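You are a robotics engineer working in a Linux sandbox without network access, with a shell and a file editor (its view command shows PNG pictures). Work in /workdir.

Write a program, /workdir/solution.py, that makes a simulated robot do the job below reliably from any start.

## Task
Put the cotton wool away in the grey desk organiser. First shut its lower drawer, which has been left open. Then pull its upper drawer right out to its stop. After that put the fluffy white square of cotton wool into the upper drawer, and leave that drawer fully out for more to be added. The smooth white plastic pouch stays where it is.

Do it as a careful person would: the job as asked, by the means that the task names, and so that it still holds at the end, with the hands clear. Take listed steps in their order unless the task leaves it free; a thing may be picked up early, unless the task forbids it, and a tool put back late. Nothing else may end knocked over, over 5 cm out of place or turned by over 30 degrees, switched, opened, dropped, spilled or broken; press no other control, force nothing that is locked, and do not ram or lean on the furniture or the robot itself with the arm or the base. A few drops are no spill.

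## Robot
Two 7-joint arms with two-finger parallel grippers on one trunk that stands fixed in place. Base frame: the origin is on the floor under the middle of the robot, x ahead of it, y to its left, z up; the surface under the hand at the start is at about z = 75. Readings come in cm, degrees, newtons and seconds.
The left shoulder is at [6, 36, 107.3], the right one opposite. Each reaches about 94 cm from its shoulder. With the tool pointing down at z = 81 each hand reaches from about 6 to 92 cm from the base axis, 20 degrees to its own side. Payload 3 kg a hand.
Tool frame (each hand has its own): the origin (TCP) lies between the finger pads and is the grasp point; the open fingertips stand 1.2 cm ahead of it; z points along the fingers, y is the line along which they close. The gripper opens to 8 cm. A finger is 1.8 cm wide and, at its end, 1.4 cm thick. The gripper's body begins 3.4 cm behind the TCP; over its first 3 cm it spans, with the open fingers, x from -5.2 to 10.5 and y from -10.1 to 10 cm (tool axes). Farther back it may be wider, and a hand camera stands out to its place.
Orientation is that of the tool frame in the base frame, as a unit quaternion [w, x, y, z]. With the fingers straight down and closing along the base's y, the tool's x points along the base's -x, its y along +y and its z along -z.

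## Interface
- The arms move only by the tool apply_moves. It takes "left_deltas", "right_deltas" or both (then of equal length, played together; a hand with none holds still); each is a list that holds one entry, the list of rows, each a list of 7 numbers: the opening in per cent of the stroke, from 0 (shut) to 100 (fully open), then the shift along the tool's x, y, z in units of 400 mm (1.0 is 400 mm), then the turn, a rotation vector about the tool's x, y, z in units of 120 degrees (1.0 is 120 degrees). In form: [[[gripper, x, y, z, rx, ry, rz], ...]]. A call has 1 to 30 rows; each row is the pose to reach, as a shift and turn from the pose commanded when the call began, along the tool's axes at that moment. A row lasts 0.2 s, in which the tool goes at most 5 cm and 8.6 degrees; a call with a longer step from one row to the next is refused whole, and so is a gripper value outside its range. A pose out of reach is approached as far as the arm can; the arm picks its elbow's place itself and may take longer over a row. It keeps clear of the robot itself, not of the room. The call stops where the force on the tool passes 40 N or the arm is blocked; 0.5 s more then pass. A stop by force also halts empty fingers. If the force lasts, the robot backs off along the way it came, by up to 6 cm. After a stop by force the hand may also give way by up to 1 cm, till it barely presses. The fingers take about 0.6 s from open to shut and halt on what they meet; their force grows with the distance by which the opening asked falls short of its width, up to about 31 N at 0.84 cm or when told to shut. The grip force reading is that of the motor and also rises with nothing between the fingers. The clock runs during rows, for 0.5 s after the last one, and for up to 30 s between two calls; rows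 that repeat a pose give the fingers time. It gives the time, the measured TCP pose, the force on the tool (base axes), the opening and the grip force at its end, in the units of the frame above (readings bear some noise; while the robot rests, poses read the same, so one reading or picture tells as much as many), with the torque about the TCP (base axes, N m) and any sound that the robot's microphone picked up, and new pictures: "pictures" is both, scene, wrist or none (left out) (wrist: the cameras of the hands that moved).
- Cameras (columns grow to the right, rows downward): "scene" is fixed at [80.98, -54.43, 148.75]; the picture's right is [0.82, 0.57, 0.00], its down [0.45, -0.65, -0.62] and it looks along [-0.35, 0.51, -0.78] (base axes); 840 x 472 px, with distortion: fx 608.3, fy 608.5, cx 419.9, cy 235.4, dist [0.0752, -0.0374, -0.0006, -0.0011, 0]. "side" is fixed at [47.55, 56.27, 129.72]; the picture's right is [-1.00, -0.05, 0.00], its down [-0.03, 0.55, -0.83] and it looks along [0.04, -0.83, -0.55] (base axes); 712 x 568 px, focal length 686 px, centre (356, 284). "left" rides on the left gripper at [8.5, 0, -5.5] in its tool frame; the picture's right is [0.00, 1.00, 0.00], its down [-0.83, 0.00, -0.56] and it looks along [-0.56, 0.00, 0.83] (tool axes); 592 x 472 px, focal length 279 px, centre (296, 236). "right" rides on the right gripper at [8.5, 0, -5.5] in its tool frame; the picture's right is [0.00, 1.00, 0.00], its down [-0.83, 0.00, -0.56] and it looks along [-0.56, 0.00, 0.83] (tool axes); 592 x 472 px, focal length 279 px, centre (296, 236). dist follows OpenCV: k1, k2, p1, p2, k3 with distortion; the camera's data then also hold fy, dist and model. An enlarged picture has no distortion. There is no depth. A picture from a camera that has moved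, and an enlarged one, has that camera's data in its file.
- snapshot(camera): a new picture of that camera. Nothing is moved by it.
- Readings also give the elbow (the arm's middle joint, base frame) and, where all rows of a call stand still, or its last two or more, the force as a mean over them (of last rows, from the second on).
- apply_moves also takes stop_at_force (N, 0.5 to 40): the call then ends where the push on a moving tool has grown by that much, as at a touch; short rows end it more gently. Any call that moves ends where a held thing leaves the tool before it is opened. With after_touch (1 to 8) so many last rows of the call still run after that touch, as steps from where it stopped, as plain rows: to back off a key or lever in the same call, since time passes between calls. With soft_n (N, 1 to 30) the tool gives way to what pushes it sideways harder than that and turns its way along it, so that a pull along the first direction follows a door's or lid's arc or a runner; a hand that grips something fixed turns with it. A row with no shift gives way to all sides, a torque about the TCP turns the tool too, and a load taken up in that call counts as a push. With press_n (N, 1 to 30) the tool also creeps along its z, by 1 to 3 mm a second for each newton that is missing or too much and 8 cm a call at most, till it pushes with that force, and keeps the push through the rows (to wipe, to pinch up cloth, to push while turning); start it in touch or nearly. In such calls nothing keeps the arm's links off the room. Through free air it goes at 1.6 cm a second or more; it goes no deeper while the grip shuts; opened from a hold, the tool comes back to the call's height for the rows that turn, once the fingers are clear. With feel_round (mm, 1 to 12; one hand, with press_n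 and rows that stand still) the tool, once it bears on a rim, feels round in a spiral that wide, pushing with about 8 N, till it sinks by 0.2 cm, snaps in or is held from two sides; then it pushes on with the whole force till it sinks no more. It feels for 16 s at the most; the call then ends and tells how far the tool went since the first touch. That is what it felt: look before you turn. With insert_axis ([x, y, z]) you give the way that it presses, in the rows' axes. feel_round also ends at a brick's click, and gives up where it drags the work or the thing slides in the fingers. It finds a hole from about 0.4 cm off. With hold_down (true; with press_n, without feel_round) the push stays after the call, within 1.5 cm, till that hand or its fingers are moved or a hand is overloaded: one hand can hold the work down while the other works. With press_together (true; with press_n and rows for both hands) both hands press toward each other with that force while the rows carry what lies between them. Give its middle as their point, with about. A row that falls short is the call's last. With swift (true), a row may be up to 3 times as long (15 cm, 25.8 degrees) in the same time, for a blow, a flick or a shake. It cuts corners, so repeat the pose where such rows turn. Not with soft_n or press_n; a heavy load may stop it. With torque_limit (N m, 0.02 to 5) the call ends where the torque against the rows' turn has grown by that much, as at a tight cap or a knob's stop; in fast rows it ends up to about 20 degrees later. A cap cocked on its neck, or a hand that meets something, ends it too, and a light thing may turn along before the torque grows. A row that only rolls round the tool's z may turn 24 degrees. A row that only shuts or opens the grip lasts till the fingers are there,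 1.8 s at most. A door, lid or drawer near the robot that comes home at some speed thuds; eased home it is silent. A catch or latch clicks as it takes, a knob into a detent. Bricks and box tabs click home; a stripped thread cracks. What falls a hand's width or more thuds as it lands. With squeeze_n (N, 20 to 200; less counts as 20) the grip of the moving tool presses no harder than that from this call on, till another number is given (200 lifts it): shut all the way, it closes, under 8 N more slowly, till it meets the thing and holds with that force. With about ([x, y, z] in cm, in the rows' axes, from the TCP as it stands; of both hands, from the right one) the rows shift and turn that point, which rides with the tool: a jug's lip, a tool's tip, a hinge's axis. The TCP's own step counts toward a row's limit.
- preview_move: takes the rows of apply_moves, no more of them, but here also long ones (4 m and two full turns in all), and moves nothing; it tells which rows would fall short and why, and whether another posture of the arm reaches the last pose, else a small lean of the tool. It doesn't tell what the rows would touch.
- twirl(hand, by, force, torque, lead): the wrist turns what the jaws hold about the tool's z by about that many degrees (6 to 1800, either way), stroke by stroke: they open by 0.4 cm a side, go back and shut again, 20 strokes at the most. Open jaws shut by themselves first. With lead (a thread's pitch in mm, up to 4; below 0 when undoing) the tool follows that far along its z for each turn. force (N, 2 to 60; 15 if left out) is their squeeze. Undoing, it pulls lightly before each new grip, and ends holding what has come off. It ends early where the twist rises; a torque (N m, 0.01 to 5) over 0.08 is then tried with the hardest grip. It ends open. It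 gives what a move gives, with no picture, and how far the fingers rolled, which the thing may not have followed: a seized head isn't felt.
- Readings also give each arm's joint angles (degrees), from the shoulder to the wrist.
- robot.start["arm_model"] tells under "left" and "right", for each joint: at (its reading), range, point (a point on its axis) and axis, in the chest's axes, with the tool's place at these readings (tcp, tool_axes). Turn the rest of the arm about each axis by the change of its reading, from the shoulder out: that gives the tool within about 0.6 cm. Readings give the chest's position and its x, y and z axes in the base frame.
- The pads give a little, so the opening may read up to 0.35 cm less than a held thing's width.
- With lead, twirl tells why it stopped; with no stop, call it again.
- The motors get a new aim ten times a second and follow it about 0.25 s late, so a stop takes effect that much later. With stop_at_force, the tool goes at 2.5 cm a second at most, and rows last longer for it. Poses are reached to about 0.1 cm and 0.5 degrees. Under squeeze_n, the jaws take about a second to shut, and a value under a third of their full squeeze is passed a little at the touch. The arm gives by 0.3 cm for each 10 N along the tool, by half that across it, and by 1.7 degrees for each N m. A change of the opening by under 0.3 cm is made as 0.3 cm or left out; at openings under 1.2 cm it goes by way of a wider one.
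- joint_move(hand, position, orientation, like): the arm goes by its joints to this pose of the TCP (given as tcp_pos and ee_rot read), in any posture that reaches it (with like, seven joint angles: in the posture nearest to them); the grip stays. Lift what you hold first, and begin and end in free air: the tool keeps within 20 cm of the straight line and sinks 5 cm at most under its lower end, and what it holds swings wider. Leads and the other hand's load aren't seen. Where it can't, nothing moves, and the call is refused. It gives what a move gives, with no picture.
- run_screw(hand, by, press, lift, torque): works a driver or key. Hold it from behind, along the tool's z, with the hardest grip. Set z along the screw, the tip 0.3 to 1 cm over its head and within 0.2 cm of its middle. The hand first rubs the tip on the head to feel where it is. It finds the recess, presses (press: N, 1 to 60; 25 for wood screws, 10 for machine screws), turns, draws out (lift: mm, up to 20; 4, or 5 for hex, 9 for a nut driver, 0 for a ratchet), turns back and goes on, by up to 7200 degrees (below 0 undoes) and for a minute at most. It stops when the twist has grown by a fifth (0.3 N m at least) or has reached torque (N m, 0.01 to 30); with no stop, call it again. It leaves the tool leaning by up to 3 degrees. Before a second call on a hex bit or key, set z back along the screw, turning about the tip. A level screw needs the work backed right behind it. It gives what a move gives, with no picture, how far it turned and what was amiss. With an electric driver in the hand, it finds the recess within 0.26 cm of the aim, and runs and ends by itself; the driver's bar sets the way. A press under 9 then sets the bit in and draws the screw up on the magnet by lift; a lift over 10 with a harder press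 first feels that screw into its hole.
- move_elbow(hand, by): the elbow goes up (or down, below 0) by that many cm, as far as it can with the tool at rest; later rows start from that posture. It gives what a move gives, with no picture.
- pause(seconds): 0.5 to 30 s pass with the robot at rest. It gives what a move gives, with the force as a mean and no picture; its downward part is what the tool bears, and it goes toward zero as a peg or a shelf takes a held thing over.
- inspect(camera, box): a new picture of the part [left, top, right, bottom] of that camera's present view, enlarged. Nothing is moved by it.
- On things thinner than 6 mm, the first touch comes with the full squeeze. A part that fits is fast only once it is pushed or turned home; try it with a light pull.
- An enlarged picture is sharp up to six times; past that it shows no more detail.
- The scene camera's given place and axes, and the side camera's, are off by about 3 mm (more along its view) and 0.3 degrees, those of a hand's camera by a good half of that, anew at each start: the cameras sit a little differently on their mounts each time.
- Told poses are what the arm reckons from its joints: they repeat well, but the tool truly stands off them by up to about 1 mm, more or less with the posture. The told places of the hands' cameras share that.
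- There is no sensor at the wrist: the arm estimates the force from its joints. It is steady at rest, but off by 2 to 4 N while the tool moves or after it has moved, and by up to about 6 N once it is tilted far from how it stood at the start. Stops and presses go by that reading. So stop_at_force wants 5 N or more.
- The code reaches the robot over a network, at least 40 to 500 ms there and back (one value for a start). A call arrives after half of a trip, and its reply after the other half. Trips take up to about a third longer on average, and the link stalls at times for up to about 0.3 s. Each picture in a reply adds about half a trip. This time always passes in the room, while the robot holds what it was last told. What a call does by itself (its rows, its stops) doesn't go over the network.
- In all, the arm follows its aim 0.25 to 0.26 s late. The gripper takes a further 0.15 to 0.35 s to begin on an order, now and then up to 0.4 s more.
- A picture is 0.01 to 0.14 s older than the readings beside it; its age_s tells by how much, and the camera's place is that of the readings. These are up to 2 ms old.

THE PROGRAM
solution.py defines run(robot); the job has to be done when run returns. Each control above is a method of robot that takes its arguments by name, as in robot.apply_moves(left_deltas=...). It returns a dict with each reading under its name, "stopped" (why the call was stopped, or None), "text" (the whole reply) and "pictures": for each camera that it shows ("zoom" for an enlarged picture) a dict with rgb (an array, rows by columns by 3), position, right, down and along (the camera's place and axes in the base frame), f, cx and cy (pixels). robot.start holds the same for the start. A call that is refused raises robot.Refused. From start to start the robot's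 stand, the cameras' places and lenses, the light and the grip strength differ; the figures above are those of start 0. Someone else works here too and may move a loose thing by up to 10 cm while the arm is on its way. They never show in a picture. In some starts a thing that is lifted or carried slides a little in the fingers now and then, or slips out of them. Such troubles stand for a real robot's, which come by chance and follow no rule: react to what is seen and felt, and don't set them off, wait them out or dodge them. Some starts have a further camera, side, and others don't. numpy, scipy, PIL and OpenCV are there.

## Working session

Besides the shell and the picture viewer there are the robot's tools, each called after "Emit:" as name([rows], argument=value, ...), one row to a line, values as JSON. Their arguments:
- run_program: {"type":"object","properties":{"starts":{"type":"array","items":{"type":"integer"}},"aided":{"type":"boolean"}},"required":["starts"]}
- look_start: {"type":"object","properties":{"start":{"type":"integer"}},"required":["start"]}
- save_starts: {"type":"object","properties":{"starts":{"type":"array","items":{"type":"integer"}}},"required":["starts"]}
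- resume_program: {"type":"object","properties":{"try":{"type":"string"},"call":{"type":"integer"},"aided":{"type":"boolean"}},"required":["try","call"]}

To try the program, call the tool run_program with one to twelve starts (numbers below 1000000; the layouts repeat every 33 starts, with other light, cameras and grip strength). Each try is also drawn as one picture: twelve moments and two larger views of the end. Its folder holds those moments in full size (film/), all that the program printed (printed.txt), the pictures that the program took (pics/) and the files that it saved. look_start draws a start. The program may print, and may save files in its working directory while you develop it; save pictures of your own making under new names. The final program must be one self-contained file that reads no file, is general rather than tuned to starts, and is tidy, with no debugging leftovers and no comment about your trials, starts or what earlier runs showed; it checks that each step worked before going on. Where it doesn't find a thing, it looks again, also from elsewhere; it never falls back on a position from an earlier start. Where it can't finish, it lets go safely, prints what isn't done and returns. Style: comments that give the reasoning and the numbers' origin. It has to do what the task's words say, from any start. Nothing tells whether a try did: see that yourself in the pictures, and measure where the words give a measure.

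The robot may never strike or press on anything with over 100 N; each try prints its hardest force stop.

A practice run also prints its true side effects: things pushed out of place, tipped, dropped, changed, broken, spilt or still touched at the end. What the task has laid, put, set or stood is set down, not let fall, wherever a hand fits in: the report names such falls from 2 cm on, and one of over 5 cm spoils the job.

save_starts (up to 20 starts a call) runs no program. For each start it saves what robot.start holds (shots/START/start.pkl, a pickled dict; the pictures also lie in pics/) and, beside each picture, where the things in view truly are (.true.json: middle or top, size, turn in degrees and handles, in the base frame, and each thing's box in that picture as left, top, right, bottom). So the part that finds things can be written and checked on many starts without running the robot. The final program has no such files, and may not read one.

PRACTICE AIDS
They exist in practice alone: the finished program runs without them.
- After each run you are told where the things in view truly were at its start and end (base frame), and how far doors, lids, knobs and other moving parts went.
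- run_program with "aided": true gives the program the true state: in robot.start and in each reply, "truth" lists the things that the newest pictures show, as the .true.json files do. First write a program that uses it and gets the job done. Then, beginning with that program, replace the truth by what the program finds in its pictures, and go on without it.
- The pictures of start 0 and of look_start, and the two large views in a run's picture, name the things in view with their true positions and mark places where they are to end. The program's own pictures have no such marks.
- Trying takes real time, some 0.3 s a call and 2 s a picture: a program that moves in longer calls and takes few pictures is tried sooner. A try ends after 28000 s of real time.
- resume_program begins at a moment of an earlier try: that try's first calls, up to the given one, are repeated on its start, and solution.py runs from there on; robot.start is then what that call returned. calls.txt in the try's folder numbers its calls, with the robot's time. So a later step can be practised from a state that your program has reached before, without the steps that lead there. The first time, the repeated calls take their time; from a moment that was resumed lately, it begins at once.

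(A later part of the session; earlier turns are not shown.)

```bash
cd /workdir; ls dev runs | head -120; cat dev/build.sh dev/mk.sh; cat dev/p1_head.py dev/p2_org.py
```

```text
dev:
a.py
b.py
build.sh
clean.py
common.py
dbg.py
e1.py
e2.py
e3.py
e4.py
e5.py
e6.py
ed.py
inj.py
inj2.py
kin.py
lib0.py
m.png
m_left0.png
m_left1.png
m_left2.png
m_right0.png
m_right1.png
m_right2.png
m_scene0.png
m_scene1.png
m_scene2.png
mk.sh
mont.py
p1_head.py
p2_org.py
p3_wool.py
p4_hand.py
p5_job.py
ref.npy
sol_018.py
t1.py
t2.py
t3.py
t4.py
t5.py
t6.py
t7.py
tri.py
x1.py

runs:
003_start0
004_start0
006_start0
007_start0
008_start0
009_start0
010_start0
011_start0
012_start11
012_start4
012_start8
013_start11
013_start4
013_start8
014_start11
014_start4
014_start8
015_start11
015_start4
015_start8
016_start11
016_start4
016_start8
017_start1
017_start11
017_start13
017_start5
018_start10
018_start12
018_start14
018_start15
018_start16
018_start17
018_start18
018_start2
018_start3
018_start6
018_start7
018_start9
019_start9
020_start19
020_start20
020_start21
020_start22
021_start23
021_start24
021_start25
021_start26
021_start27
021_start28
021_start29
021_start30
021_start31
021_start32
cd /workdir/dev; cat p1_head.py p2_org.py p3_wool.py p4_hand.py p5_job.py > clean.py; cat clean.py "$@" > ../solution.py; python3 -c "import ast;ast.parse(open('../solution.py').read())"
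cd /workdir/dev; python3 -c "import sys;open('inj2.py','w').write(open('inj.py').read().replace('__PLAN__',sys.argv[1]))" "$1"; sh build.sh dbg.py inj2.py
"""Shut the organiser's lower drawer, pull the upper one right out and put the cotton wool in it.

The organiser is loose and slides more easily than its drawers do, so the right hand presses it
down while the left hand works the drawers.  The wool is wider than the drawer: the right hand
pinches it up into a fold, lays the fold in and pats it down below the rim.  Everything is found
with the hand cameras, the only ones whose view the program can choose.

Lengths are in cm, angles in degrees, forces in N.  Places on the organiser are (u, v, h): u runs
inward from its front face, v to the left from the drawers' middle line, h up from the table.
"""
from typing import NamedTuple

import cv2
import numpy as np
from scipy import ndimage
from scipy.spatial.transform import Rotation

TABLE_Z = 75.0

# The organiser, measured in close pictures from several sides.
DEPTH, HEIGHT, HALF_TOWER = 16.7, 11.0, 5.0   # the tower that holds the drawers
TOP_FLOOR = 10.5                              # the shallow dish on top of the tower
TRAY_END, TRAY_FRONT = -21.3, 4.7             # the open tray beside it: its far v, its front's h
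HALF_DRAWER, TRAVEL = 4.6, 13.0
LOWER_H, UPPER_H = (0.35, 4.8), (5.35, 9.8)   # bottom and top of each drawer
INSIDE = 4.35                                 # from a drawer's middle line to its side walls
RIM = UPPER_H[1]

WOOL_THICK = 0.6                              # it is 13.5 by 14.8 across, the pouch over 15 by 16
PINCH = 5.6                                   # jaws this wide gather a fold as deep as their pads
CARRY_H = 19.0                                # the fold hangs 6 below the TCP: 2 over the tower

HOLD_N = 26.0                                 # near the most that the arm will keep up (30)
STOP_FORCES = (7.0, 13.0, 20.0, 28.0)         # from just over the force's noise to a stiff drawer
EASE, OVERRUN = 0.6, 0.9                      # a stop is felt for from before to beyond its place
PLAY = 0.5                                    # a picture gives a drawer's opening to about 0.3

TIP = 1.2                                     # the fingertips stand this far ahead of the TCP
WIDE = 8.0                                    # the jaws' full opening
ROW_TURN = np.radians(8.0)                    # a row may turn 8.6 degrees
FREE_ROWS = 300                               # a hand's own fingers show below this picture row
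# The two edges between a wide open finger and its black pad in a truly mounted camera's picture:
# for each end, pixels to the right of and below the picture's centre, and the depth.
PAD_EDGES = (((142.0, 77.5, 9.8), (164.0, 116.5, 8.4)), ((160.5, 117.5, 8.4), (143.5, 147.5, 9.4)))


class Unfinished(Exception):
    """A step that could not be done."""


# ---------------------------------------------------------------------------------- geometry

def turn(axis, degrees):
    return Rotation.from_euler(axis, degrees, degrees=True).as_matrix()


def attitude(yaw=0.0, lean=0.0, spin=0.0):
    """Tool axes: fingers down, spun about their length, leant ahead, the whole turned by yaw."""
    return turn('z', yaw) @ turn('y', -lean) @ np.diag([-1.0, 1.0, -1.0]) @ turn('z', spin)


def unit(vectors):
    return vectors / (np.linalg.norm(vectors, axis=-1, keepdims=True) + 1e-12)


class View:
    """A hand camera's picture with the camera's place, corrected by its shift on the mount."""

    def __init__(self, picture, mount_shift=(0.0, 0.0, 0.0)):
        self.axes = np.array([picture['right'], picture['down'], picture['along']], float)
        self.eye = np.asarray(picture['position'], float) + np.asarray(mount_shift) @ self.axes
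        self.f = picture['f']
        self.centre = np.array([picture['cx'], picture['cy']]) - 0.5
        self.rgb = np.asarray(picture['rgb'], np.float32)
        # Log brightness, so that contrasts are the same in any light.  It is 0 on the black mat,
        # which fills the darkest part of every view of the organiser.
        level = np.log(cv2.GaussianBlur(self.rgb.mean(axis=2), (0, 0), 0.8) + 1.0)
        self.level = level - np.percentile(level[:FREE_ROWS], 12)

    def project(self, in_camera_axes):
        return self.centre + self.f * in_camera_axes[..., :2] / np.maximum(in_camera_axes[..., 2:],
                                                                           1e-3)

    def pixels(self, points):
        return self.project((points - self.eye) @ self.axes.T)

    def on_plane(self, pixels, z):
        rays = np.c_[(pixels - self.centre) / self.f, np.ones(len(pixels))] @ self.axes
        return self.eye + rays * (z - self.eye[2]) / np.minimum(rays[:, 2:], -1e-3)

    def shows(self, pixels):
        return ((pixels > 3) & (pixels < [self.level.shape[1] - 4, FREE_ROWS])).all(axis=-1)

    def level_at(self, pixels):
        return ndimage.map_coordinates(self.level, [pixels[..., 1], pixels[..., 0]], order=1,
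                                       mode='nearest')

    def light_at(self, pixels):
        """-1 on the mat, 1 on whatever is clearly lighter, 0 out of sight."""
        return np.clip((self.level_at(pixels) - 0.4) / 0.25, -1.0, 1.0) * self.shows(pixels)


def find_mount_shift(view):
    """How far the camera sits off its told place, from where the wide open fingers show."""
    ends = np.array(PAD_EDGES, float)
    ends[..., :2] *= ends[..., 2:] / view.f
    points = np.vstack([np.linspace(a, b, 12)[2:-2] for a, b in ends])
    points = np.vstack([points, points * [-1, 1, 1]])
    outward = np.sign(points[:, :1]) * [1, 0]
    shift = np.zeros(3)
    for step, count, span in ((0.1, 12, 3.0), (0.02, 6, 1.0)):
        trials = shift + step * (np.indices([2 * count + 1] * 3).reshape(3, -1).T - count)
        pixels = view.project(points - trials[:, None])
        contrast = view.level_at(pixels + span * outward) - view.level_at(pixels - span * outward)
        shift = trials[np.minimum(contrast, 0.8).mean(axis=1).argmax()]
    return shift


# ------------------------------------------------------------------------ seeing the organiser

class Organiser(NamedTuple):
    """Where the organiser stands, and how far each of its drawers is out."""
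    x: float
    y: float
    yaw: float
    lower: float
    upper: float

    def place(self, points):
        return np.asarray(points, float) @ turn('z', self.yaw).T + [self.x, self.y, TABLE_Z]

    def at(self, u, v, h):
        return self.place([u, v, h])

    def local(self, points):
        return (np.asarray(points, float) - [self.x, self.y, TABLE_Z]) @ turn('z', self.yaw)

    def boxes(self):
        """Lower drawer, upper drawer, tower, tray, and the space that the tray's back rises into."""
        return np.array([
            [[-self.lower, -HALF_DRAWER, LOWER_H[0]], [1, HALF_DRAWER, LOWER_H[1]]],
            [[-self.upper, -HALF_DRAWER, UPPER_H[0]], [1, HALF_DRAWER, UPPER_H[1]]],
            [[0, -HALF_TOWER, 0], [DEPTH, HALF_TOWER, HEIGHT]],
            [[0, TRAY_END, 0], [DEPTH, 0, TRAY_FRONT]],
            [[3, TRAY_END, TRAY_FRONT], [DEPTH, 0, HEIGHT]]])

    def away(self, points):
        """For each point, the level way to it from the nearest part of the organiser."""
        local = self.local(points) * [1, 1, 0]
        ways = np.array([local - np.clip(local, *box) for box in self.boxes() * [1, 1, 0]])
        nearest = np.linalg.norm(ways, axis=2).argmin(axis=0)
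        return ways[nearest, np.arange(len(local))] @ turn('z', self.yaw).T

    def distance_to(self, other):
        ends = [(-TRAVEL, 0, 0), (DEPTH, 0, 0)]
        return np.linalg.norm(self.place(ends) - other.place(ends), axis=1).max()

    def covers(self, view, points):
        """For points given as (u, v, h): does the line of sight through each meet the organiser?"""
        eye = self.local(view.eye)
        steps = (self.boxes()[:, :, None] - eye) / (points - eye + 1e-9)
        return (steps.min(axis=1).max(axis=2) < steps.max(axis=1).min(axis=2)).any(axis=0)

    def outline(self, view):
        """Points of the outline in this view, the box of each and its outward way in the picture."""
        points, ways, owners = [], [], []
        for owner, box in enumerate(self.boxes()[:4]):
            for a in range(3):
                run = np.arange(box[0, a] + 0.3, box[1, a] - 0.2, 0.4)
                for i, j in np.ndindex(2, 2):
                    edge = np.c_[run, np.tile([box[i, (a + 1) % 3], box[j, (a + 2) % 3]],
                                              (len(run), 1))]
                    points.append(np.roll(edge, a, axis=1))
                    ways += [a] * len(run)
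                    owners += [owner] * len(run)
        points = np.vstack(points)
        aside = 0.1 * unit(np.cross(np.eye(3)[ways], points - self.local(view.eye)))
        side = self.covers(view, points - aside).astype(int) - self.covers(view, points + aside)
        pixels = view.pixels(self.place(points))
        outward = unit(view.pixels(self.place(points + side[:, None] * aside)) - pixels)
        keep = (side != 0) & view.shows(pixels)
        return points[keep], np.array(owners)[keep], outward[keep]


def outline_offsets(view, pixels, outward, reach):
    """How many pixels farther out the step from light to mat lies, and whether there is one."""
    offsets = np.arange(-reach - 2, reach + 2.01, 0.5)
    level = view.level_at(pixels[:, None] + offsets[:, None] * outward[:, None])
    offsets, inside, outside = offsets[4:-4], level[:, :-8], level[:, 8:]
    drop = np.minimum(inside - outside, 0.5) * (outside < 0.5)
    rough = (drop * (1 - 0.4 * np.abs(offsets) / reach)).argmax(axis=1)
    # The edge lies where the plain brightness falls most steeply.
    slope = np.maximum(np.exp(level[:, 3:-5]) - np.exp(level[:, 5:-3]), 0)
    slope = slope ** 3 * (np.abs(offsets - offsets[rough, None]) <= 3) + 1e-9
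    return slope @ offsets / slope.sum(axis=1), drop[np.arange(len(rough)), rough] > 0.2


def refine(view, organiser):
    """Draw the outline onto the picture's edges.  Its score: points on an edge less the others."""
    # A shut drawer adds nothing to the outline, so begin with it ajar: the picture has to shut it.
    organiser = organiser._replace(lower=max(organiser.lower, 0.7), upper=max(organiser.upper, 0.7))
    for reach in (12, 12, 8, 6, 4, 3, 3):
        points, owners, outward = organiser.outline(view)
        if len(points) < 100:
            return 0, organiser
        world = organiser.place(points)
        pixels = view.pixels(world)
        offsets, found = outline_offsets(view, pixels, outward, reach)
        out = -turn('z', organiser.yaw)[:, 0]
        motions = [np.array([1.0, 0, 0]), np.array([0, 1.0, 0]),
                   np.cross([0, 0, np.radians(1)], world - organiser.at(0, 0, 0)),
                   np.outer(owners == 0, out), np.outer(owners == 1, out)]
        slopes = np.stack([((view.pixels(world + 0.01 * m) - pixels) * outward).sum(axis=1) / 0.01
                           for m in motions], axis=1)
        step = np.zeros(5)
        for _ in range(4):
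            weights = found / (1 + ((offsets - slopes @ step) / (0.25 * reach)) ** 2)
            # The damping leaves alone what this view says nothing about.
            step = np.linalg.solve(slopes.T * weights @ slopes + np.diag([2, 2, 0.3, 10, 10]),
                                   slopes.T @ (weights * offsets))
        state = np.array(organiser) + step
        state[3:] = np.clip(state[3:], -0.1, TRAVEL + 0.5)
        organiser = Organiser(*state.tolist())
    return 2 * np.sum(found & (np.abs(offsets - slopes @ step) < 2)) - len(points), organiser


def with_drawers(view, organiser):
    """The same body with the drawer openings that best explain the light patch before the tower."""
    grid = np.mgrid[-16:1:0.5, -9:9:0.5, 5:6].reshape(3, -1).T
    # A drawer's inside can be as dark as the mat, so darkness counts for less than light.
    votes = np.maximum(view.light_at(view.pixels(organiser.place(grid))), -0.4)
    openings = np.arange(0.0, TRAVEL + 0.1)
    return max((organiser._replace(lower=a, upper=b) for a in openings for b in openings),
               key=lambda trial: votes[trial.covers(view, grid)].sum())


def rough_places(view):
    """The likeliest few places of the body on the table: light within, mat all round."""
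    within = [(u, v, HEIGHT) for u in (1, 5, 9, 13) for v in (-3.5, 0, 4)]
    within += [(0, v, h) for v in range(-20, -5, 2) for h in (2, 4)]
    around = [(u, v, 0) for u in (-1.5, -3) for v in range(-21, -7, 2)]
    around += [(u, v, h) for u in (0, 4, 8) for v in (TRAY_END - 2, HALF_TOWER + 2)
               for h in (0, HEIGHT if v > 0 else TRAY_FRONT + 1)]
    spots = np.mgrid[40:95:1.0, -50:20:1.0, 0:1].reshape(3, -1).T
    ranked = []
    for yaw in range(-32, 33, 4):
        score = 0.0
        for points, sign in ((within, 1), (around, -1)):
            pixels = view.pixels(spots[:, None] + Organiser(0, 0, yaw, 0, 0).place(points))
            score += sign * view.light_at(pixels).mean(axis=1)
        ranked.append((score.max(), Organiser(*spots[score.argmax(), :2], yaw, 0.0, 0.0)))
    return [organiser for _, organiser in sorted(ranked, reverse=True)[:4]]


def see_organiser(view, expected=None):
    """The organiser as this view shows it, or None.  It is sought afresh if not as expected."""
    def guesses():
        if expected:
            yield expected
            yield with_drawers(view, expected)
        for body in rough_places(view):
            yield with_drawers(view, body)

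    # A true fit has 130 to 190 points, nine in ten of them on an edge, and so scores over 100.
    # Wool lying across a drawer takes some of that; a fit to other edges stays under 60.
    best_score, best = 60, None
    for guess in guesses():
        score, fit = refine(view, guess)
        if score > best_score:
            best_score, best = score, fit
        if score > 100:
            break
    return best
```

```bash
cd /workdir; cat dev/p3_wool.py dev/p4_hand.py
```

```text
# ----------------------------------------------------------------------------- seeing the wool

class Wool(NamedTuple):
    """The wool as it lies on the table."""
    centre: np.ndarray
    yaw: float          # the way its shorter side runs
    whole: bool         # all of it was in the picture
    edge: np.ndarray    # points all round it

    def scaled(self, factor):
        return self.centre + factor * (self.edge - self.centre)

    def is_in(self, view):
        """Does this view still show its edge where it was?  A shift of 1 cm loses a third of it."""
        inner, outer = view.pixels(self.scaled(0.88)), view.pixels(self.scaled(1.1))
        step = (view.level_at(inner) - view.level_at(outer))[view.shows(inner) & view.shows(outer)]
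        return np.sum(step > 0.13) > 0.85 * len(step)


def white_patches(view):
    """Outlines, in pixels, of the bright patches that have a crisp edge; the crispest first."""
    red, _, blue = np.log(cv2.GaussianBlur(view.rgb, (0, 0), 1.2) + 1.0).transpose(2, 0, 1)
    patches = []
    # Red sets the wool off from the table and the grey-green organiser.  Taking off blue parts it
    # from the bluish pouch, should the two touch.
    for shade in (red, red - 1.5 * cv2.GaussianBlur(blue - red, (0, 0), 1.5)):
        steep = np.hypot(*np.gradient(shade))
        for cut in np.percentile(shade[:FREE_ROWS], 99.5) - np.arange(0.1, 0.7, 0.05):
            mask = cv2.morphologyEx(np.uint8(shade[:FREE_ROWS + 2] > cut), cv2.MORPH_OPEN,
                                    cv2.getStructuringElement(cv2.MORPH_ELLIPSE, (7, 7)))
            for contour in cv2.findContours(mask, cv2.RETR_EXTERNAL, cv2.CHAIN_APPROX_NONE)[0]:
                rim = contour[:, 0]
                seen = rim[view.shows(rim)]
                if len(seen) > 80:
                    patches.append((np.percentile(steep[seen[:, 1], seen[:, 0]], 20), rim))
    patches.sort(key=lambda patch: -patch[0])
    return [rim for crispness, rim in patches if crispness > 0.03]


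def see_wool(view, organiser):
    """The wool lying on the table, or None."""
    cut_off = None
    mat = np.median(view.rgb[view.level < 0.15], axis=0) + 1.0
    for rim in white_patches(view):
        edge = view.on_plane(rim, TABLE_Z + WOOL_THICK)
        moments = cv2.moments(np.float32(edge[:, :2]))
        # Spread out it covers 175 square cm, folded half of that; the pouch covers 235.
        if not 45 < moments['m00'] < 205:
            continue
        centre = np.r_[moments['m10'] / moments['m00'], moments['m01'] / moments['m00'], edge[0, 2]]
        # A squarish shape's corners point where its area's fourth-order moment does.
        z = (edge - centre) @ [1, 1j, 0]
        wedges = (z.conj() * np.roll(z, -1)).imag
        yaw = np.degrees(np.angle(-np.sum(z ** 4 * wedges) * wedges.sum())) / 4
        along, across, _ = np.ptp(edge @ turn('z', yaw), axis=0)
        # The right wrist has more room to the left.  Folded wool is taken along its fold.
        if (along > across) != (min(along, across) < 10):
            yaw += 90
        wool = Wool(centre, yaw, bool(view.shows(rim).all()), edge)
        if organiser.covers(view, organiser.local(wool.scaled(0.8))).mean() > 0.5:
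            continue
        if wool.whole:
            return wool
        # A patch cut off by the picture's edge could be the pouch, which is bluer than the mat.
        inner = np.int32(0.5 * rim + 0.5 * rim.mean(axis=0))
        red, _, blue = view.rgb[inner[:, 1], inner[:, 0]].mean(axis=0) / mat
        if cut_off is None and blue < 1.03 * red:
            cut_off = wool
    return cut_off


def wool_at_drawer(view, organiser):
    """The area of wool within the upper drawer's rim, and the ways (u, v) it hangs out over it."""
    red, green, _ = np.log(cv2.GaussianBlur(view.rgb, (0, 0), 2) + 1.0).transpose(2, 0, 1)
    # The wool is 0.2 lighter and 0.05 redder than the tower's top: 0.5 on this scale.  The
    # opening takes out the walls' thin, bright rims.
    woolly = cv2.morphologyEx(green + 6 * (red - green), cv2.MORPH_OPEN, np.ones((9, 9)))
    u, v = np.mgrid[-TRAVEL - 2.5:6:0.25, -8:8:0.25].reshape(2, -1)
    pixels = view.pixels(organiser.place(np.c_[u, v, np.where(u > 0, HEIGHT, RIM)]))
    value = ndimage.map_coordinates(woolly, pixels.T[::-1], order=1)
    wool = value > np.percentile(value[(u > 1.5) & (abs(v) < 3.5)], 30) + 0.3
    beyond = {(-1, 0): -TRAVEL - u, (1, 0): u, (0, -1): -INSIDE - v, (0, 1): v - INSIDE}
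    within = wool & (np.max(list(beyond.values()), axis=0) < 0)
    cell = 0.25 ** 2
    return cell * within.sum(), [way for way, far in beyond.items() if cell * wool[far > 0.4].sum() > 1]


# ------------------------------------------------------------------------------------- the arms

class Pose(NamedTuple):
    """A point on a hand's way; what is left out stays as it was."""
    position: np.ndarray = None
    axes: np.ndarray = None
    gap: float = None


class Hand:
    """One arm, moved by poses in the base frame, with its camera."""

    def __init__(self, robot, side):
        self.robot, self.side, self.reply = robot, side, robot.start
        self.aim = Pose(self.position, self.axes, min(self.gap, WIDE))
        self.mount_shift = np.zeros(3)

    @property
    def position(self):
        return np.array(self.reply[f'{self.side}_tcp_pos'], float)

    @property
    def axes(self):
        return Rotation.from_quat(np.roll(self.reply[f'{self.side}_ee_rot'], -1)).as_matrix()

    @property
    def gap(self):
        return self.reply[f'{self.side}_finger_gap']

    @property
    def force(self):
        return np.array(self.reply[f'{self.side}_contact_force'], float)

    def look(self):
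        return View(self.robot.snapshot(camera=self.side)['pictures'][self.side], self.mount_shift)

    def calibrate(self):
        """The fingers must be wide open."""
        self.mount_shift = find_mount_shift(self.look())

    def move(self, *poses, stride=4.0, **options):
        """Go through the poses in straight lines, stride cm a row; False if stopped on the way."""
        way = [self.aim]
        for pose in poses:
            last = way[-1]
            goal = Pose(*(old if new is None else new for old, new in zip(last, pose)))
            shift = np.asarray(goal.position) - last.position
            twist = Rotation.from_matrix(last.axes.T @ goal.axes).as_rotvec()
            count = int(max(np.linalg.norm(shift) / stride, np.linalg.norm(twist) / ROW_TURN)) + 1
            way += [Pose(last.position + s * shift,
                         last.axes @ Rotation.from_rotvec(s * twist).as_matrix(), goal.gap)
                    for s in np.arange(1, count + 1) / count]
        return all(self._play(way[i:i + 30], options) for i in range(1, len(way), 30))

    def _play(self, way, options):
        origin, axes, _ = self.aim
        rows = [[100.0 * pose.gap / WIDE, *((pose.position - origin) @ axes / 40).tolist(),
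                 *(Rotation.from_matrix(axes.T @ pose.axes).as_rotvec(degrees=True) / 120).tolist()]
                for pose in way]
        self.reply = self.robot.apply_moves(**{f'{self.side}_deltas': [rows]}, **options)
        self.aim = way[-1]
        miss = np.linalg.norm(self.position - self.aim.position)
        skew = np.degrees(Rotation.from_matrix(self.axes.T @ self.aim.axes).magnitude())
        arrived = not self.reply['stopped'] and miss < 1.0 and skew < 4.0
        # Under a push the arm gives a little.  Any other miss means that the robot now counts its
        # rows from where the tool got to.
        if not arrived or ('stop_at_force' not in options and (miss > 0.3 or skew > 1.2)):
            self.aim = Pose(self.position, self.axes, self.aim.gap)
        return arrived

    def travel(self, *poses, **options):
        """A move through free air, which has to arrive."""
        if not self.move(*poses, **options):
            raise Unfinished(f'the {self.side} hand did not get where it was sent')

    def feel(self, position, force, stride=0.2):
        """Creep toward a position; True if something stopped the hand before it."""
        self.move(Pose(position), stride=stride, stop_at_force=force)
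        return bool(self.reply['stopped'])

    def rise(self, h):
        """Go straight up to at least this height over the table."""
        if self.aim.position[2] < TABLE_Z + h - 0.5:
            self.move(Pose(np.r_[self.aim.position[:2], TABLE_Z + h]), stride=2.0)
```

```bash
cd /workdir; cat dev/p5_job.py
```

```text
# -------------------------------------------------------------------------------------- the job

class Job:
    def __init__(self, robot):
        self.left, self.right = Hand(robot, 'left'), Hand(robot, 'right')
        self.organiser = None
        self.holding = False    # the right hand presses on the organiser
        self.picked_at = None   # while the right hand carries the wool: the pose that took it

    def prepare(self):
        self.park_left()
        self.right.travel(Pose(gap=WIDE))
        self.left.calibrate()
        self.right.calibrate()

    def park_left(self):
        self.left.rise(15)
        self.left.travel(Pose(np.array([48.0, 27.0, 103.0]), attitude(-20), WIDE))

    # ---- finding and holding the organiser

    def observe(self, view):
        """Bring the organiser's place up to date; gives how far it has moved, None if not seen."""
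        before, now = self.organiser, see_organiser(view, self.organiser)
        if now is None:
            return None
        self.organiser = now
        return now.distance_to(before) if before else np.inf

    def find_organiser(self):
        """Measure it from close above its drawers, seeking it from on high if need be."""
        lookouts = [(60, -24, 106), (50, -24, 108), (60, -8, 106), (60, -40, 106)]
        known = self.organiser is not None
        self.right.rise(17)
        for _ in range(10):
            if known:
                o = self.organiser
                self.right.move(Pose(o.at(-2.5 - 0.4 * o.upper, -2.5, 27), attitude(o.yaw), WIDE))
            elif lookouts:
                self.right.move(Pose(np.array(lookouts.pop(0), float), attitude(), WIDE))
            else:
                break
            view = self.right.look()
            moved = self.observe(view)
            if known and moved is not None and moved < 3:
                return view
            known = moved is not None
        raise Unfinished('the organiser was not found')

    def hold_organiser(self):
        """Press the right fingertips into the dish on the tower, nearly in line with the drawers."""
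        hand = self.right
        for _ in range(4):
            self.find_organiser()
            o = self.organiser
            # Spun so that its camera is out of the left hand's way; leant for the sake of reach.
            axes = attitude(o.yaw, 8, -90)
            touch = o.at(11, -2, TOP_FLOOR + TIP)
            hand.travel(Pose(touch + [0, 0, 5], axes, 0.0), Pose(touch + [0, 0, 1.3]), stride=2.5)
            if hand.feel(touch - [0, 0, 0.8], 6) and abs(hand.position[2] - touch[2]) < 0.5:
                hand.move(Pose(), Pose(), Pose(), Pose(), press_n=HOLD_N, hold_down=True,
                          insert_axis=(-axes[2]).tolist())
                self.holding = hand.force[2] > HOLD_N / 2
                if self.holding:
                    return
        raise Unfinished('the organiser could not be held down')

    def release_organiser(self):
        self.park_left()
        self.right.rise(17)
        self.holding = False

    # ---- the drawers

    def view_drawers(self):
        """With the organiser held, measure both drawers from the left, where they show side-on."""
        for _ in range(3):
            if not self.holding:
                self.hold_organiser()
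            o = self.organiser
            # From over the upper drawer's front, that front has the mat behind it.
            for u, v in ((-max(8, o.upper - 1), 12), (-12, 17)):
                self.left.move(Pose(o.at(u, v, 22), attitude(o.yaw - 80, 10), WIDE))
                moved = self.observe(self.left.look())
                if moved is not None:
                    break
            pressing = self.left.reply['right_contact_force'][2] > HOLD_N / 2
            if pressing and moved is not None and moved < 2:
                return self.organiser
            self.release_organiser()
        raise Unfinished('the drawers could not be measured')

    def ease_to_stop(self, u, v, h, firmness):
        """Feel for a drawer's stop, expected with the left TCP at (u, v, h); True if it was felt."""
        hand, o = self.left, self.organiser
        way = np.sign(u - o.local(hand.aim.position)[0])
        for force in STOP_FORCES[firmness:]:
            # As slowly as one call's 30 rows allow, so that the drawer is eased home.
            felt = hand.feel(o.at(u + way * OVERRUN, v, h), force, stride=(EASE + OVERRUN) / 29.5)
            # Stopped well short, the hand has met a stiff runner and not yet the stop.
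            if way * (u - o.local(hand.position)[0]) < EASE / 2:
                break
        return felt

    def shut_lower(self):
        self.view_drawers()
        for firmness in range(3):
            felt = self.push_lower(firmness)
            if self.view_drawers().lower < PLAY and (felt or firmness):
                return
        raise Unfinished('the lower drawer does not go home')

    def push_lower(self, firmness):
        """Push the left end of the lower front with shut fingers, from ahead and to the left.

        The fingers are hardly longer than the upper drawer's overhang.  Coming in aslant keeps the
        palm off that drawer, and turning the hand over keeps its camera off the table.
        """
        hand, o = self.left, self.organiser
        nose = 1.7  # the fingers' foremost corner is this far ahead of the TCP along u

        def pose(face, v=4.2, h=3.5):
            # The wrist allows the full lean only once the arm is well stretched.
            return Pose(o.at(face - nose, v, h), attitude(o.yaw - 52, 47.5 + face, 180), 0.0)

        # The hand turns over well to the left, where its camera is clear of the right wrist.
        half_turned = Pose(o.at(-10, 20, 19), attitude(o.yaw - 66, 25, 90), 0.0)
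        begin = min(-o.lower - 1.5, -5)
        hand.travel(half_turned, pose(-10, 15, 7), pose(begin))
        felt = (hand.move(pose(-EASE), stride=0.5, stop_at_force=STOP_FORCES[firmness + 1])
                and self.ease_to_stop(-nose, 4.2, 3.5, firmness))
        face = o.local(hand.position)[0] + nose
        self.organiser = o._replace(lower=-face)
        hand.travel(pose(face - 4, 7, 4), pose(-10, 15, 7), half_turned)
        return felt

    def open_upper(self):
        if not self.holding:
            self.view_drawers()
        for firmness in range(3):
            felt = self.pull_upper(firmness)
            if self.view_drawers().upper > TRAVEL - PLAY and (felt or firmness):
                self.release_organiser()
                return
        raise Unfinished('the upper drawer does not come out to its stop')

    def pull_upper(self, firmness):
        """Hook one finger of the wide open hand behind the upper drawer's front and draw it out."""
        hand, o = self.left, self.organiser
        if o.upper < 2.3:
            raise Unfinished('the upper drawer is too far in for a finger')
        hook = -3.7  # the TCP's u from the drawer's face: half the jaws' opening less the wall
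        begin, end = hook - o.upper, hook - TRAVEL
        # The hand leans far to the left, which keeps its wrist clear of the right arm.
        aside = Pose(o.at(-13, 13, 15), attitude(o.yaw - 90, 42), WIDE)
        # The finger is 1.4 thick and goes in midway between front and tower, or 1.5 from the front.
        entry = begin + min(o.upper / 2 - 1.05, 1.5)
        hand.travel(aside, Pose(o.at(entry - 3, 3, RIM + 2.7)), Pose(o.at(entry, 1.6, RIM + 2.4)),
                    stride=2.5)
        felt = False
        # The finger thickens toward its root, so it moves away from the tower as it sinks.
        if hand.move(Pose(o.at(entry, 1.6, RIM + 1.4)), Pose(o.at(entry - 0.25, 1.6, RIM + 0.7)),
                     stride=0.2, stop_at_force=8):
            stroke = [Pose(o.at(u, 1.6, RIM)) for u in (max(entry - 2, end + EASE), end + EASE)]
            felt = (hand.move(*stroke, stride=0.5, stop_at_force=STOP_FORCES[firmness + 1])
                    and self.ease_to_stop(end, 1.6, RIM, firmness))
            u, v, h = o.local(hand.position)
            self.organiser = o._replace(upper=hook - u)
            hand.move(Pose(o.at(min(u + 1, entry), v, h)))
        hand.rise(RIM + 2.7)
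        hand.travel(aside)
        return felt

    # ---- the wool

    def find_wool(self):
        """End close above the wool, lined up with it, having just seen all of it from there."""
        hand = self.right
        lookouts = [(48, -2, 104), (38, -2, 104), (62, 2, 102), (44, -26, 104), (46, 12, 102)]
        wool = None
        hand.rise(16)
        for _ in range(12):
            if wool:
                hand.move(Pose(wool.centre + [0, 0, 16], attitude(wool.yaw), PINCH))
            elif lookouts:
                hand.move(Pose(np.array(lookouts.pop(0), float), attitude(0, -10), PINCH))
            else:
                break
            before, wool = wool, see_wool(hand.look(), self.organiser)
            if before and wool and wool.whole and np.linalg.norm(wool.centre - before.centre) < 1.5:
                return wool
        raise Unfinished('the cotton wool was not found')

    def has_room(self, wool):
        """Can the hand go down on the wool without its body meeting the organiser or its tabs?"""
        body = np.mgrid[-5.2:10.5:9j, -10.1:10.1:11j, 0:1].reshape(3, -1).T
        ways = self.organiser.away(wool.centre + body @ attitude(wool.yaw).T)
        return np.linalg.norm(ways, axis=1).min() > 1.0

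    def draw_clear(self, wool):
        """Slide the wool away from the drawer with the left fingertips on its far part."""
        hand, o = self.left, self.organiser
        spots = wool.scaled(0.7)
        ways = o.away(spots)
        best = np.linalg.norm(ways, axis=1).argmax()
        # Facing the organiser, the hand's body stands 4.4 ahead of its fingers.
        if np.linalg.norm(ways[best]) < 5:
            raise Unfinished('the cotton wool lies too close under the drawer for a hand')
        axes = attitude(np.degrees(np.arctan2(-ways[best, 1], -ways[best, 0])), 12)
        touch = spots[best] + [0, 0, TIP]
        self.right.travel(Pose(o.at(-12, -24, 27), attitude(o.yaw)))
        hand.travel(Pose(touch + [0, 0, 14], axes, 0.0))
        if hand.move(Pose(touch + [0, 0, 1]), stride=0.5, stop_at_force=8):
            hand.feel(touch - [0, 0, 0.7], 5)
            slide = 9 * unit(unit(ways[best]) + unit(o.at(-1, 1, 0) - o.at(0, 0, 0)))
            hand.move(Pose(hand.aim.position + slide), stride=0.5, stop_at_force=12)
        self.park_left()

    def pick_wool(self):
        """Pinch up a fold through the wool's middle, along its shorter side; True if it is held."""
        hand, doubted = self.right, None
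        for _ in range(6):
            wool = self.find_wool()
            if not self.has_room(wool):
                self.draw_clear(wool)
                continue
            touch = wool.centre + [0, 0, TIP]
            hand.travel(Pose(touch + [0, 0, 11], attitude(wool.yaw)), Pose(touch + [0, 0, 1.3]),
                        stride=2.5)
            touched = hand.feel(touch - [0, 0, 0.9], 5)
            # Someone may have moved it meanwhile.  Rumpled wool only seems moved from so close by,
            # which shows when it is found in the same place again.
            same = doubted and np.linalg.norm(wool.centre - doubted.centre) < 0.7
            if touched and (same or wool.is_in(hand.look())):
                self.picked_at = hand.aim._replace(gap=0.0)
                hand.move(self.picked_at)
                hand.rise(CARRY_H)
                return self.has_wool()
            doubted = wool
        raise Unfinished('the hand did not get onto the cotton wool')

    def has_wool(self):
        """The fold keeps the shut jaws 0.6 apart."""
        if self.right.gap < 0.15:
            self.picked_at = None
        return self.picked_at is not None

    def put_back(self):
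        """Set the carried wool down where it was taken."""
        hand, (position, axes, _) = self.right, self.picked_at
        hand.rise(CARRY_H)
        hand.move(Pose(np.r_[position[:2], TABLE_Z + CARRY_H], axes), Pose(position + [0, 0, 2]),
                  Pose(gap=WIDE), Pose(), Pose(), stride=2.0)
        self.picked_at = None
        hand.rise(17)

    def lay_wool(self):
        """Lower the hanging fold into the drawer and lay it on its side there."""
        hand = self.right

        def pose(u, v, h, dip=0, roll=0):
            o = self.organiser
            return Pose(o.at(u, v, h), turn('z', o.yaw) @ turn('x', roll) @ attitude(0, -dip))

        def carry(*poses, **options):
            return hand.move(*poses, **options) & self.has_wool()

        def drawer_below():
            # The wool hides about half of the outline.
            score, seen = refine(hand.look(), self.organiser)
            return score > 40 and seen.distance_to(self.organiser) < 1.0

        # The hems are 11.6 long and the opening 12.8: the front ends dip in first, then the back.
        # Standing, the fold is higher than the drawer, so its hems are gathered at the left wall
        # and it is laid over to the right until it rests on the floor.
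        if (carry(pose(-6.8, 0, CARRY_H, dip=10), stride=2.0) and drawer_below()
                and carry(pose(-6.8, 0, 16.2, dip=10), pose(-5.6, 0, 15.7, dip=10),
                          pose(-6.2, 0, 13), pose(-6.3, 3, 12.5), stride=0.7)
                and carry(pose(-6.3, 2.4, 11.2, roll=18), pose(-6.2, -0.5, 9, roll=18),
                          stride=0.5, stop_at_force=12)):
            # Between the walls the jaws have room to open just as far as it takes to free the fold.
            hand.move(pose(-6.2, 0.1, 9.7, roll=10), Pose(gap=4.2), pose(-6.2, 0, 11.6), stride=1.0)
            hand.move(Pose(gap=WIDE))
            self.picked_at = None
        elif self.picked_at:
            self.put_back()

    def tuck_wool(self, way):
        """Pat the wool down below the rim, raking it in if it hangs out toward that way (u, v)."""
        hand, o = self.right, self.organiser
        du, dv = way
        hand.travel(Pose(o.at(-2.4, 0, 16), attitude(o.yaw), 0.0))
        # The fingertips stop 1.5 over the floor, on two layers of wool, and keep 2.4 from the
        # drawer's ends.  Without raking they go down on the fold's back, right of the middle.
        for u in ([-6.4 + 2 * du] if du else [-2.4, -10.4, -6.4]):
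            v = 1.3 * dv if du or dv else -0.8
            hand.travel(Pose(o.at(u, v, 14)), Pose(), Pose(o.at(u, v, 12)), stride=2.0)
            hand.feel(o.at(u, v, 7.5 if du or dv else 8.3), 6, stride=0.4)
            if du or dv:
                rake = o.at(-2 * du, -2.8 * dv, 0) - o.at(0, 0, 0)
                hand.feel(hand.aim.position + rake, 6, stride=0.4)
            hand.rise(14)

    def stow_wool(self):
        """Do what the view into the drawer calls for, until it shows the wool tucked in."""
        patted = False
        for _ in range(12):
            view = self.find_organiser()
            area, overhangs = wool_at_drawer(view, self.organiser)
            # Folded in two the wool covers about 75 square cm.
            if area < 20:
                patted = False
                if self.pick_wool():
                    self.lay_wool()
            elif not patted:
                self.tuck_wool((0, 0))
                patted = True
            elif overhangs:
                for way in overhangs:
                    self.tuck_wool(way)
            elif self.organiser.upper < TRAVEL - PLAY:
                self.open_upper()
            else:
                return
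        raise Unfinished('the cotton wool is not wholly inside the drawer')

    def let_go(self):
        """Leave everything safely: the wool set down and both hands clear."""
        if self.has_wool():
            self.put_back()
        # The left hand may be under a drawer, so it goes aside before it goes up.
        if self.left.position[2] < TABLE_Z + UPPER_H[0]:
            self.left.feel(self.left.aim.position + [-3, 8, 0], 10, stride=0.5)
        self.left.rise(13)
        self.left.move(Pose(self.left.aim.position + [-3, 12, 4]))
        self.right.rise(20)


def run(robot):
    job = Job(robot)
    steps = [('shutting the lower drawer', job.shut_lower),
             ('pulling the upper drawer out', job.open_upper),
             ('putting the cotton wool in', job.stow_wool)]
    try:
        job.prepare()
        while steps:
            steps[0][1]()
            steps.pop(0)
    except (Unfinished, robot.Refused) as reason:
        print(f"Not done: {', '.join(name for name, _ in steps)} ({reason}).")
        job.let_go()
```

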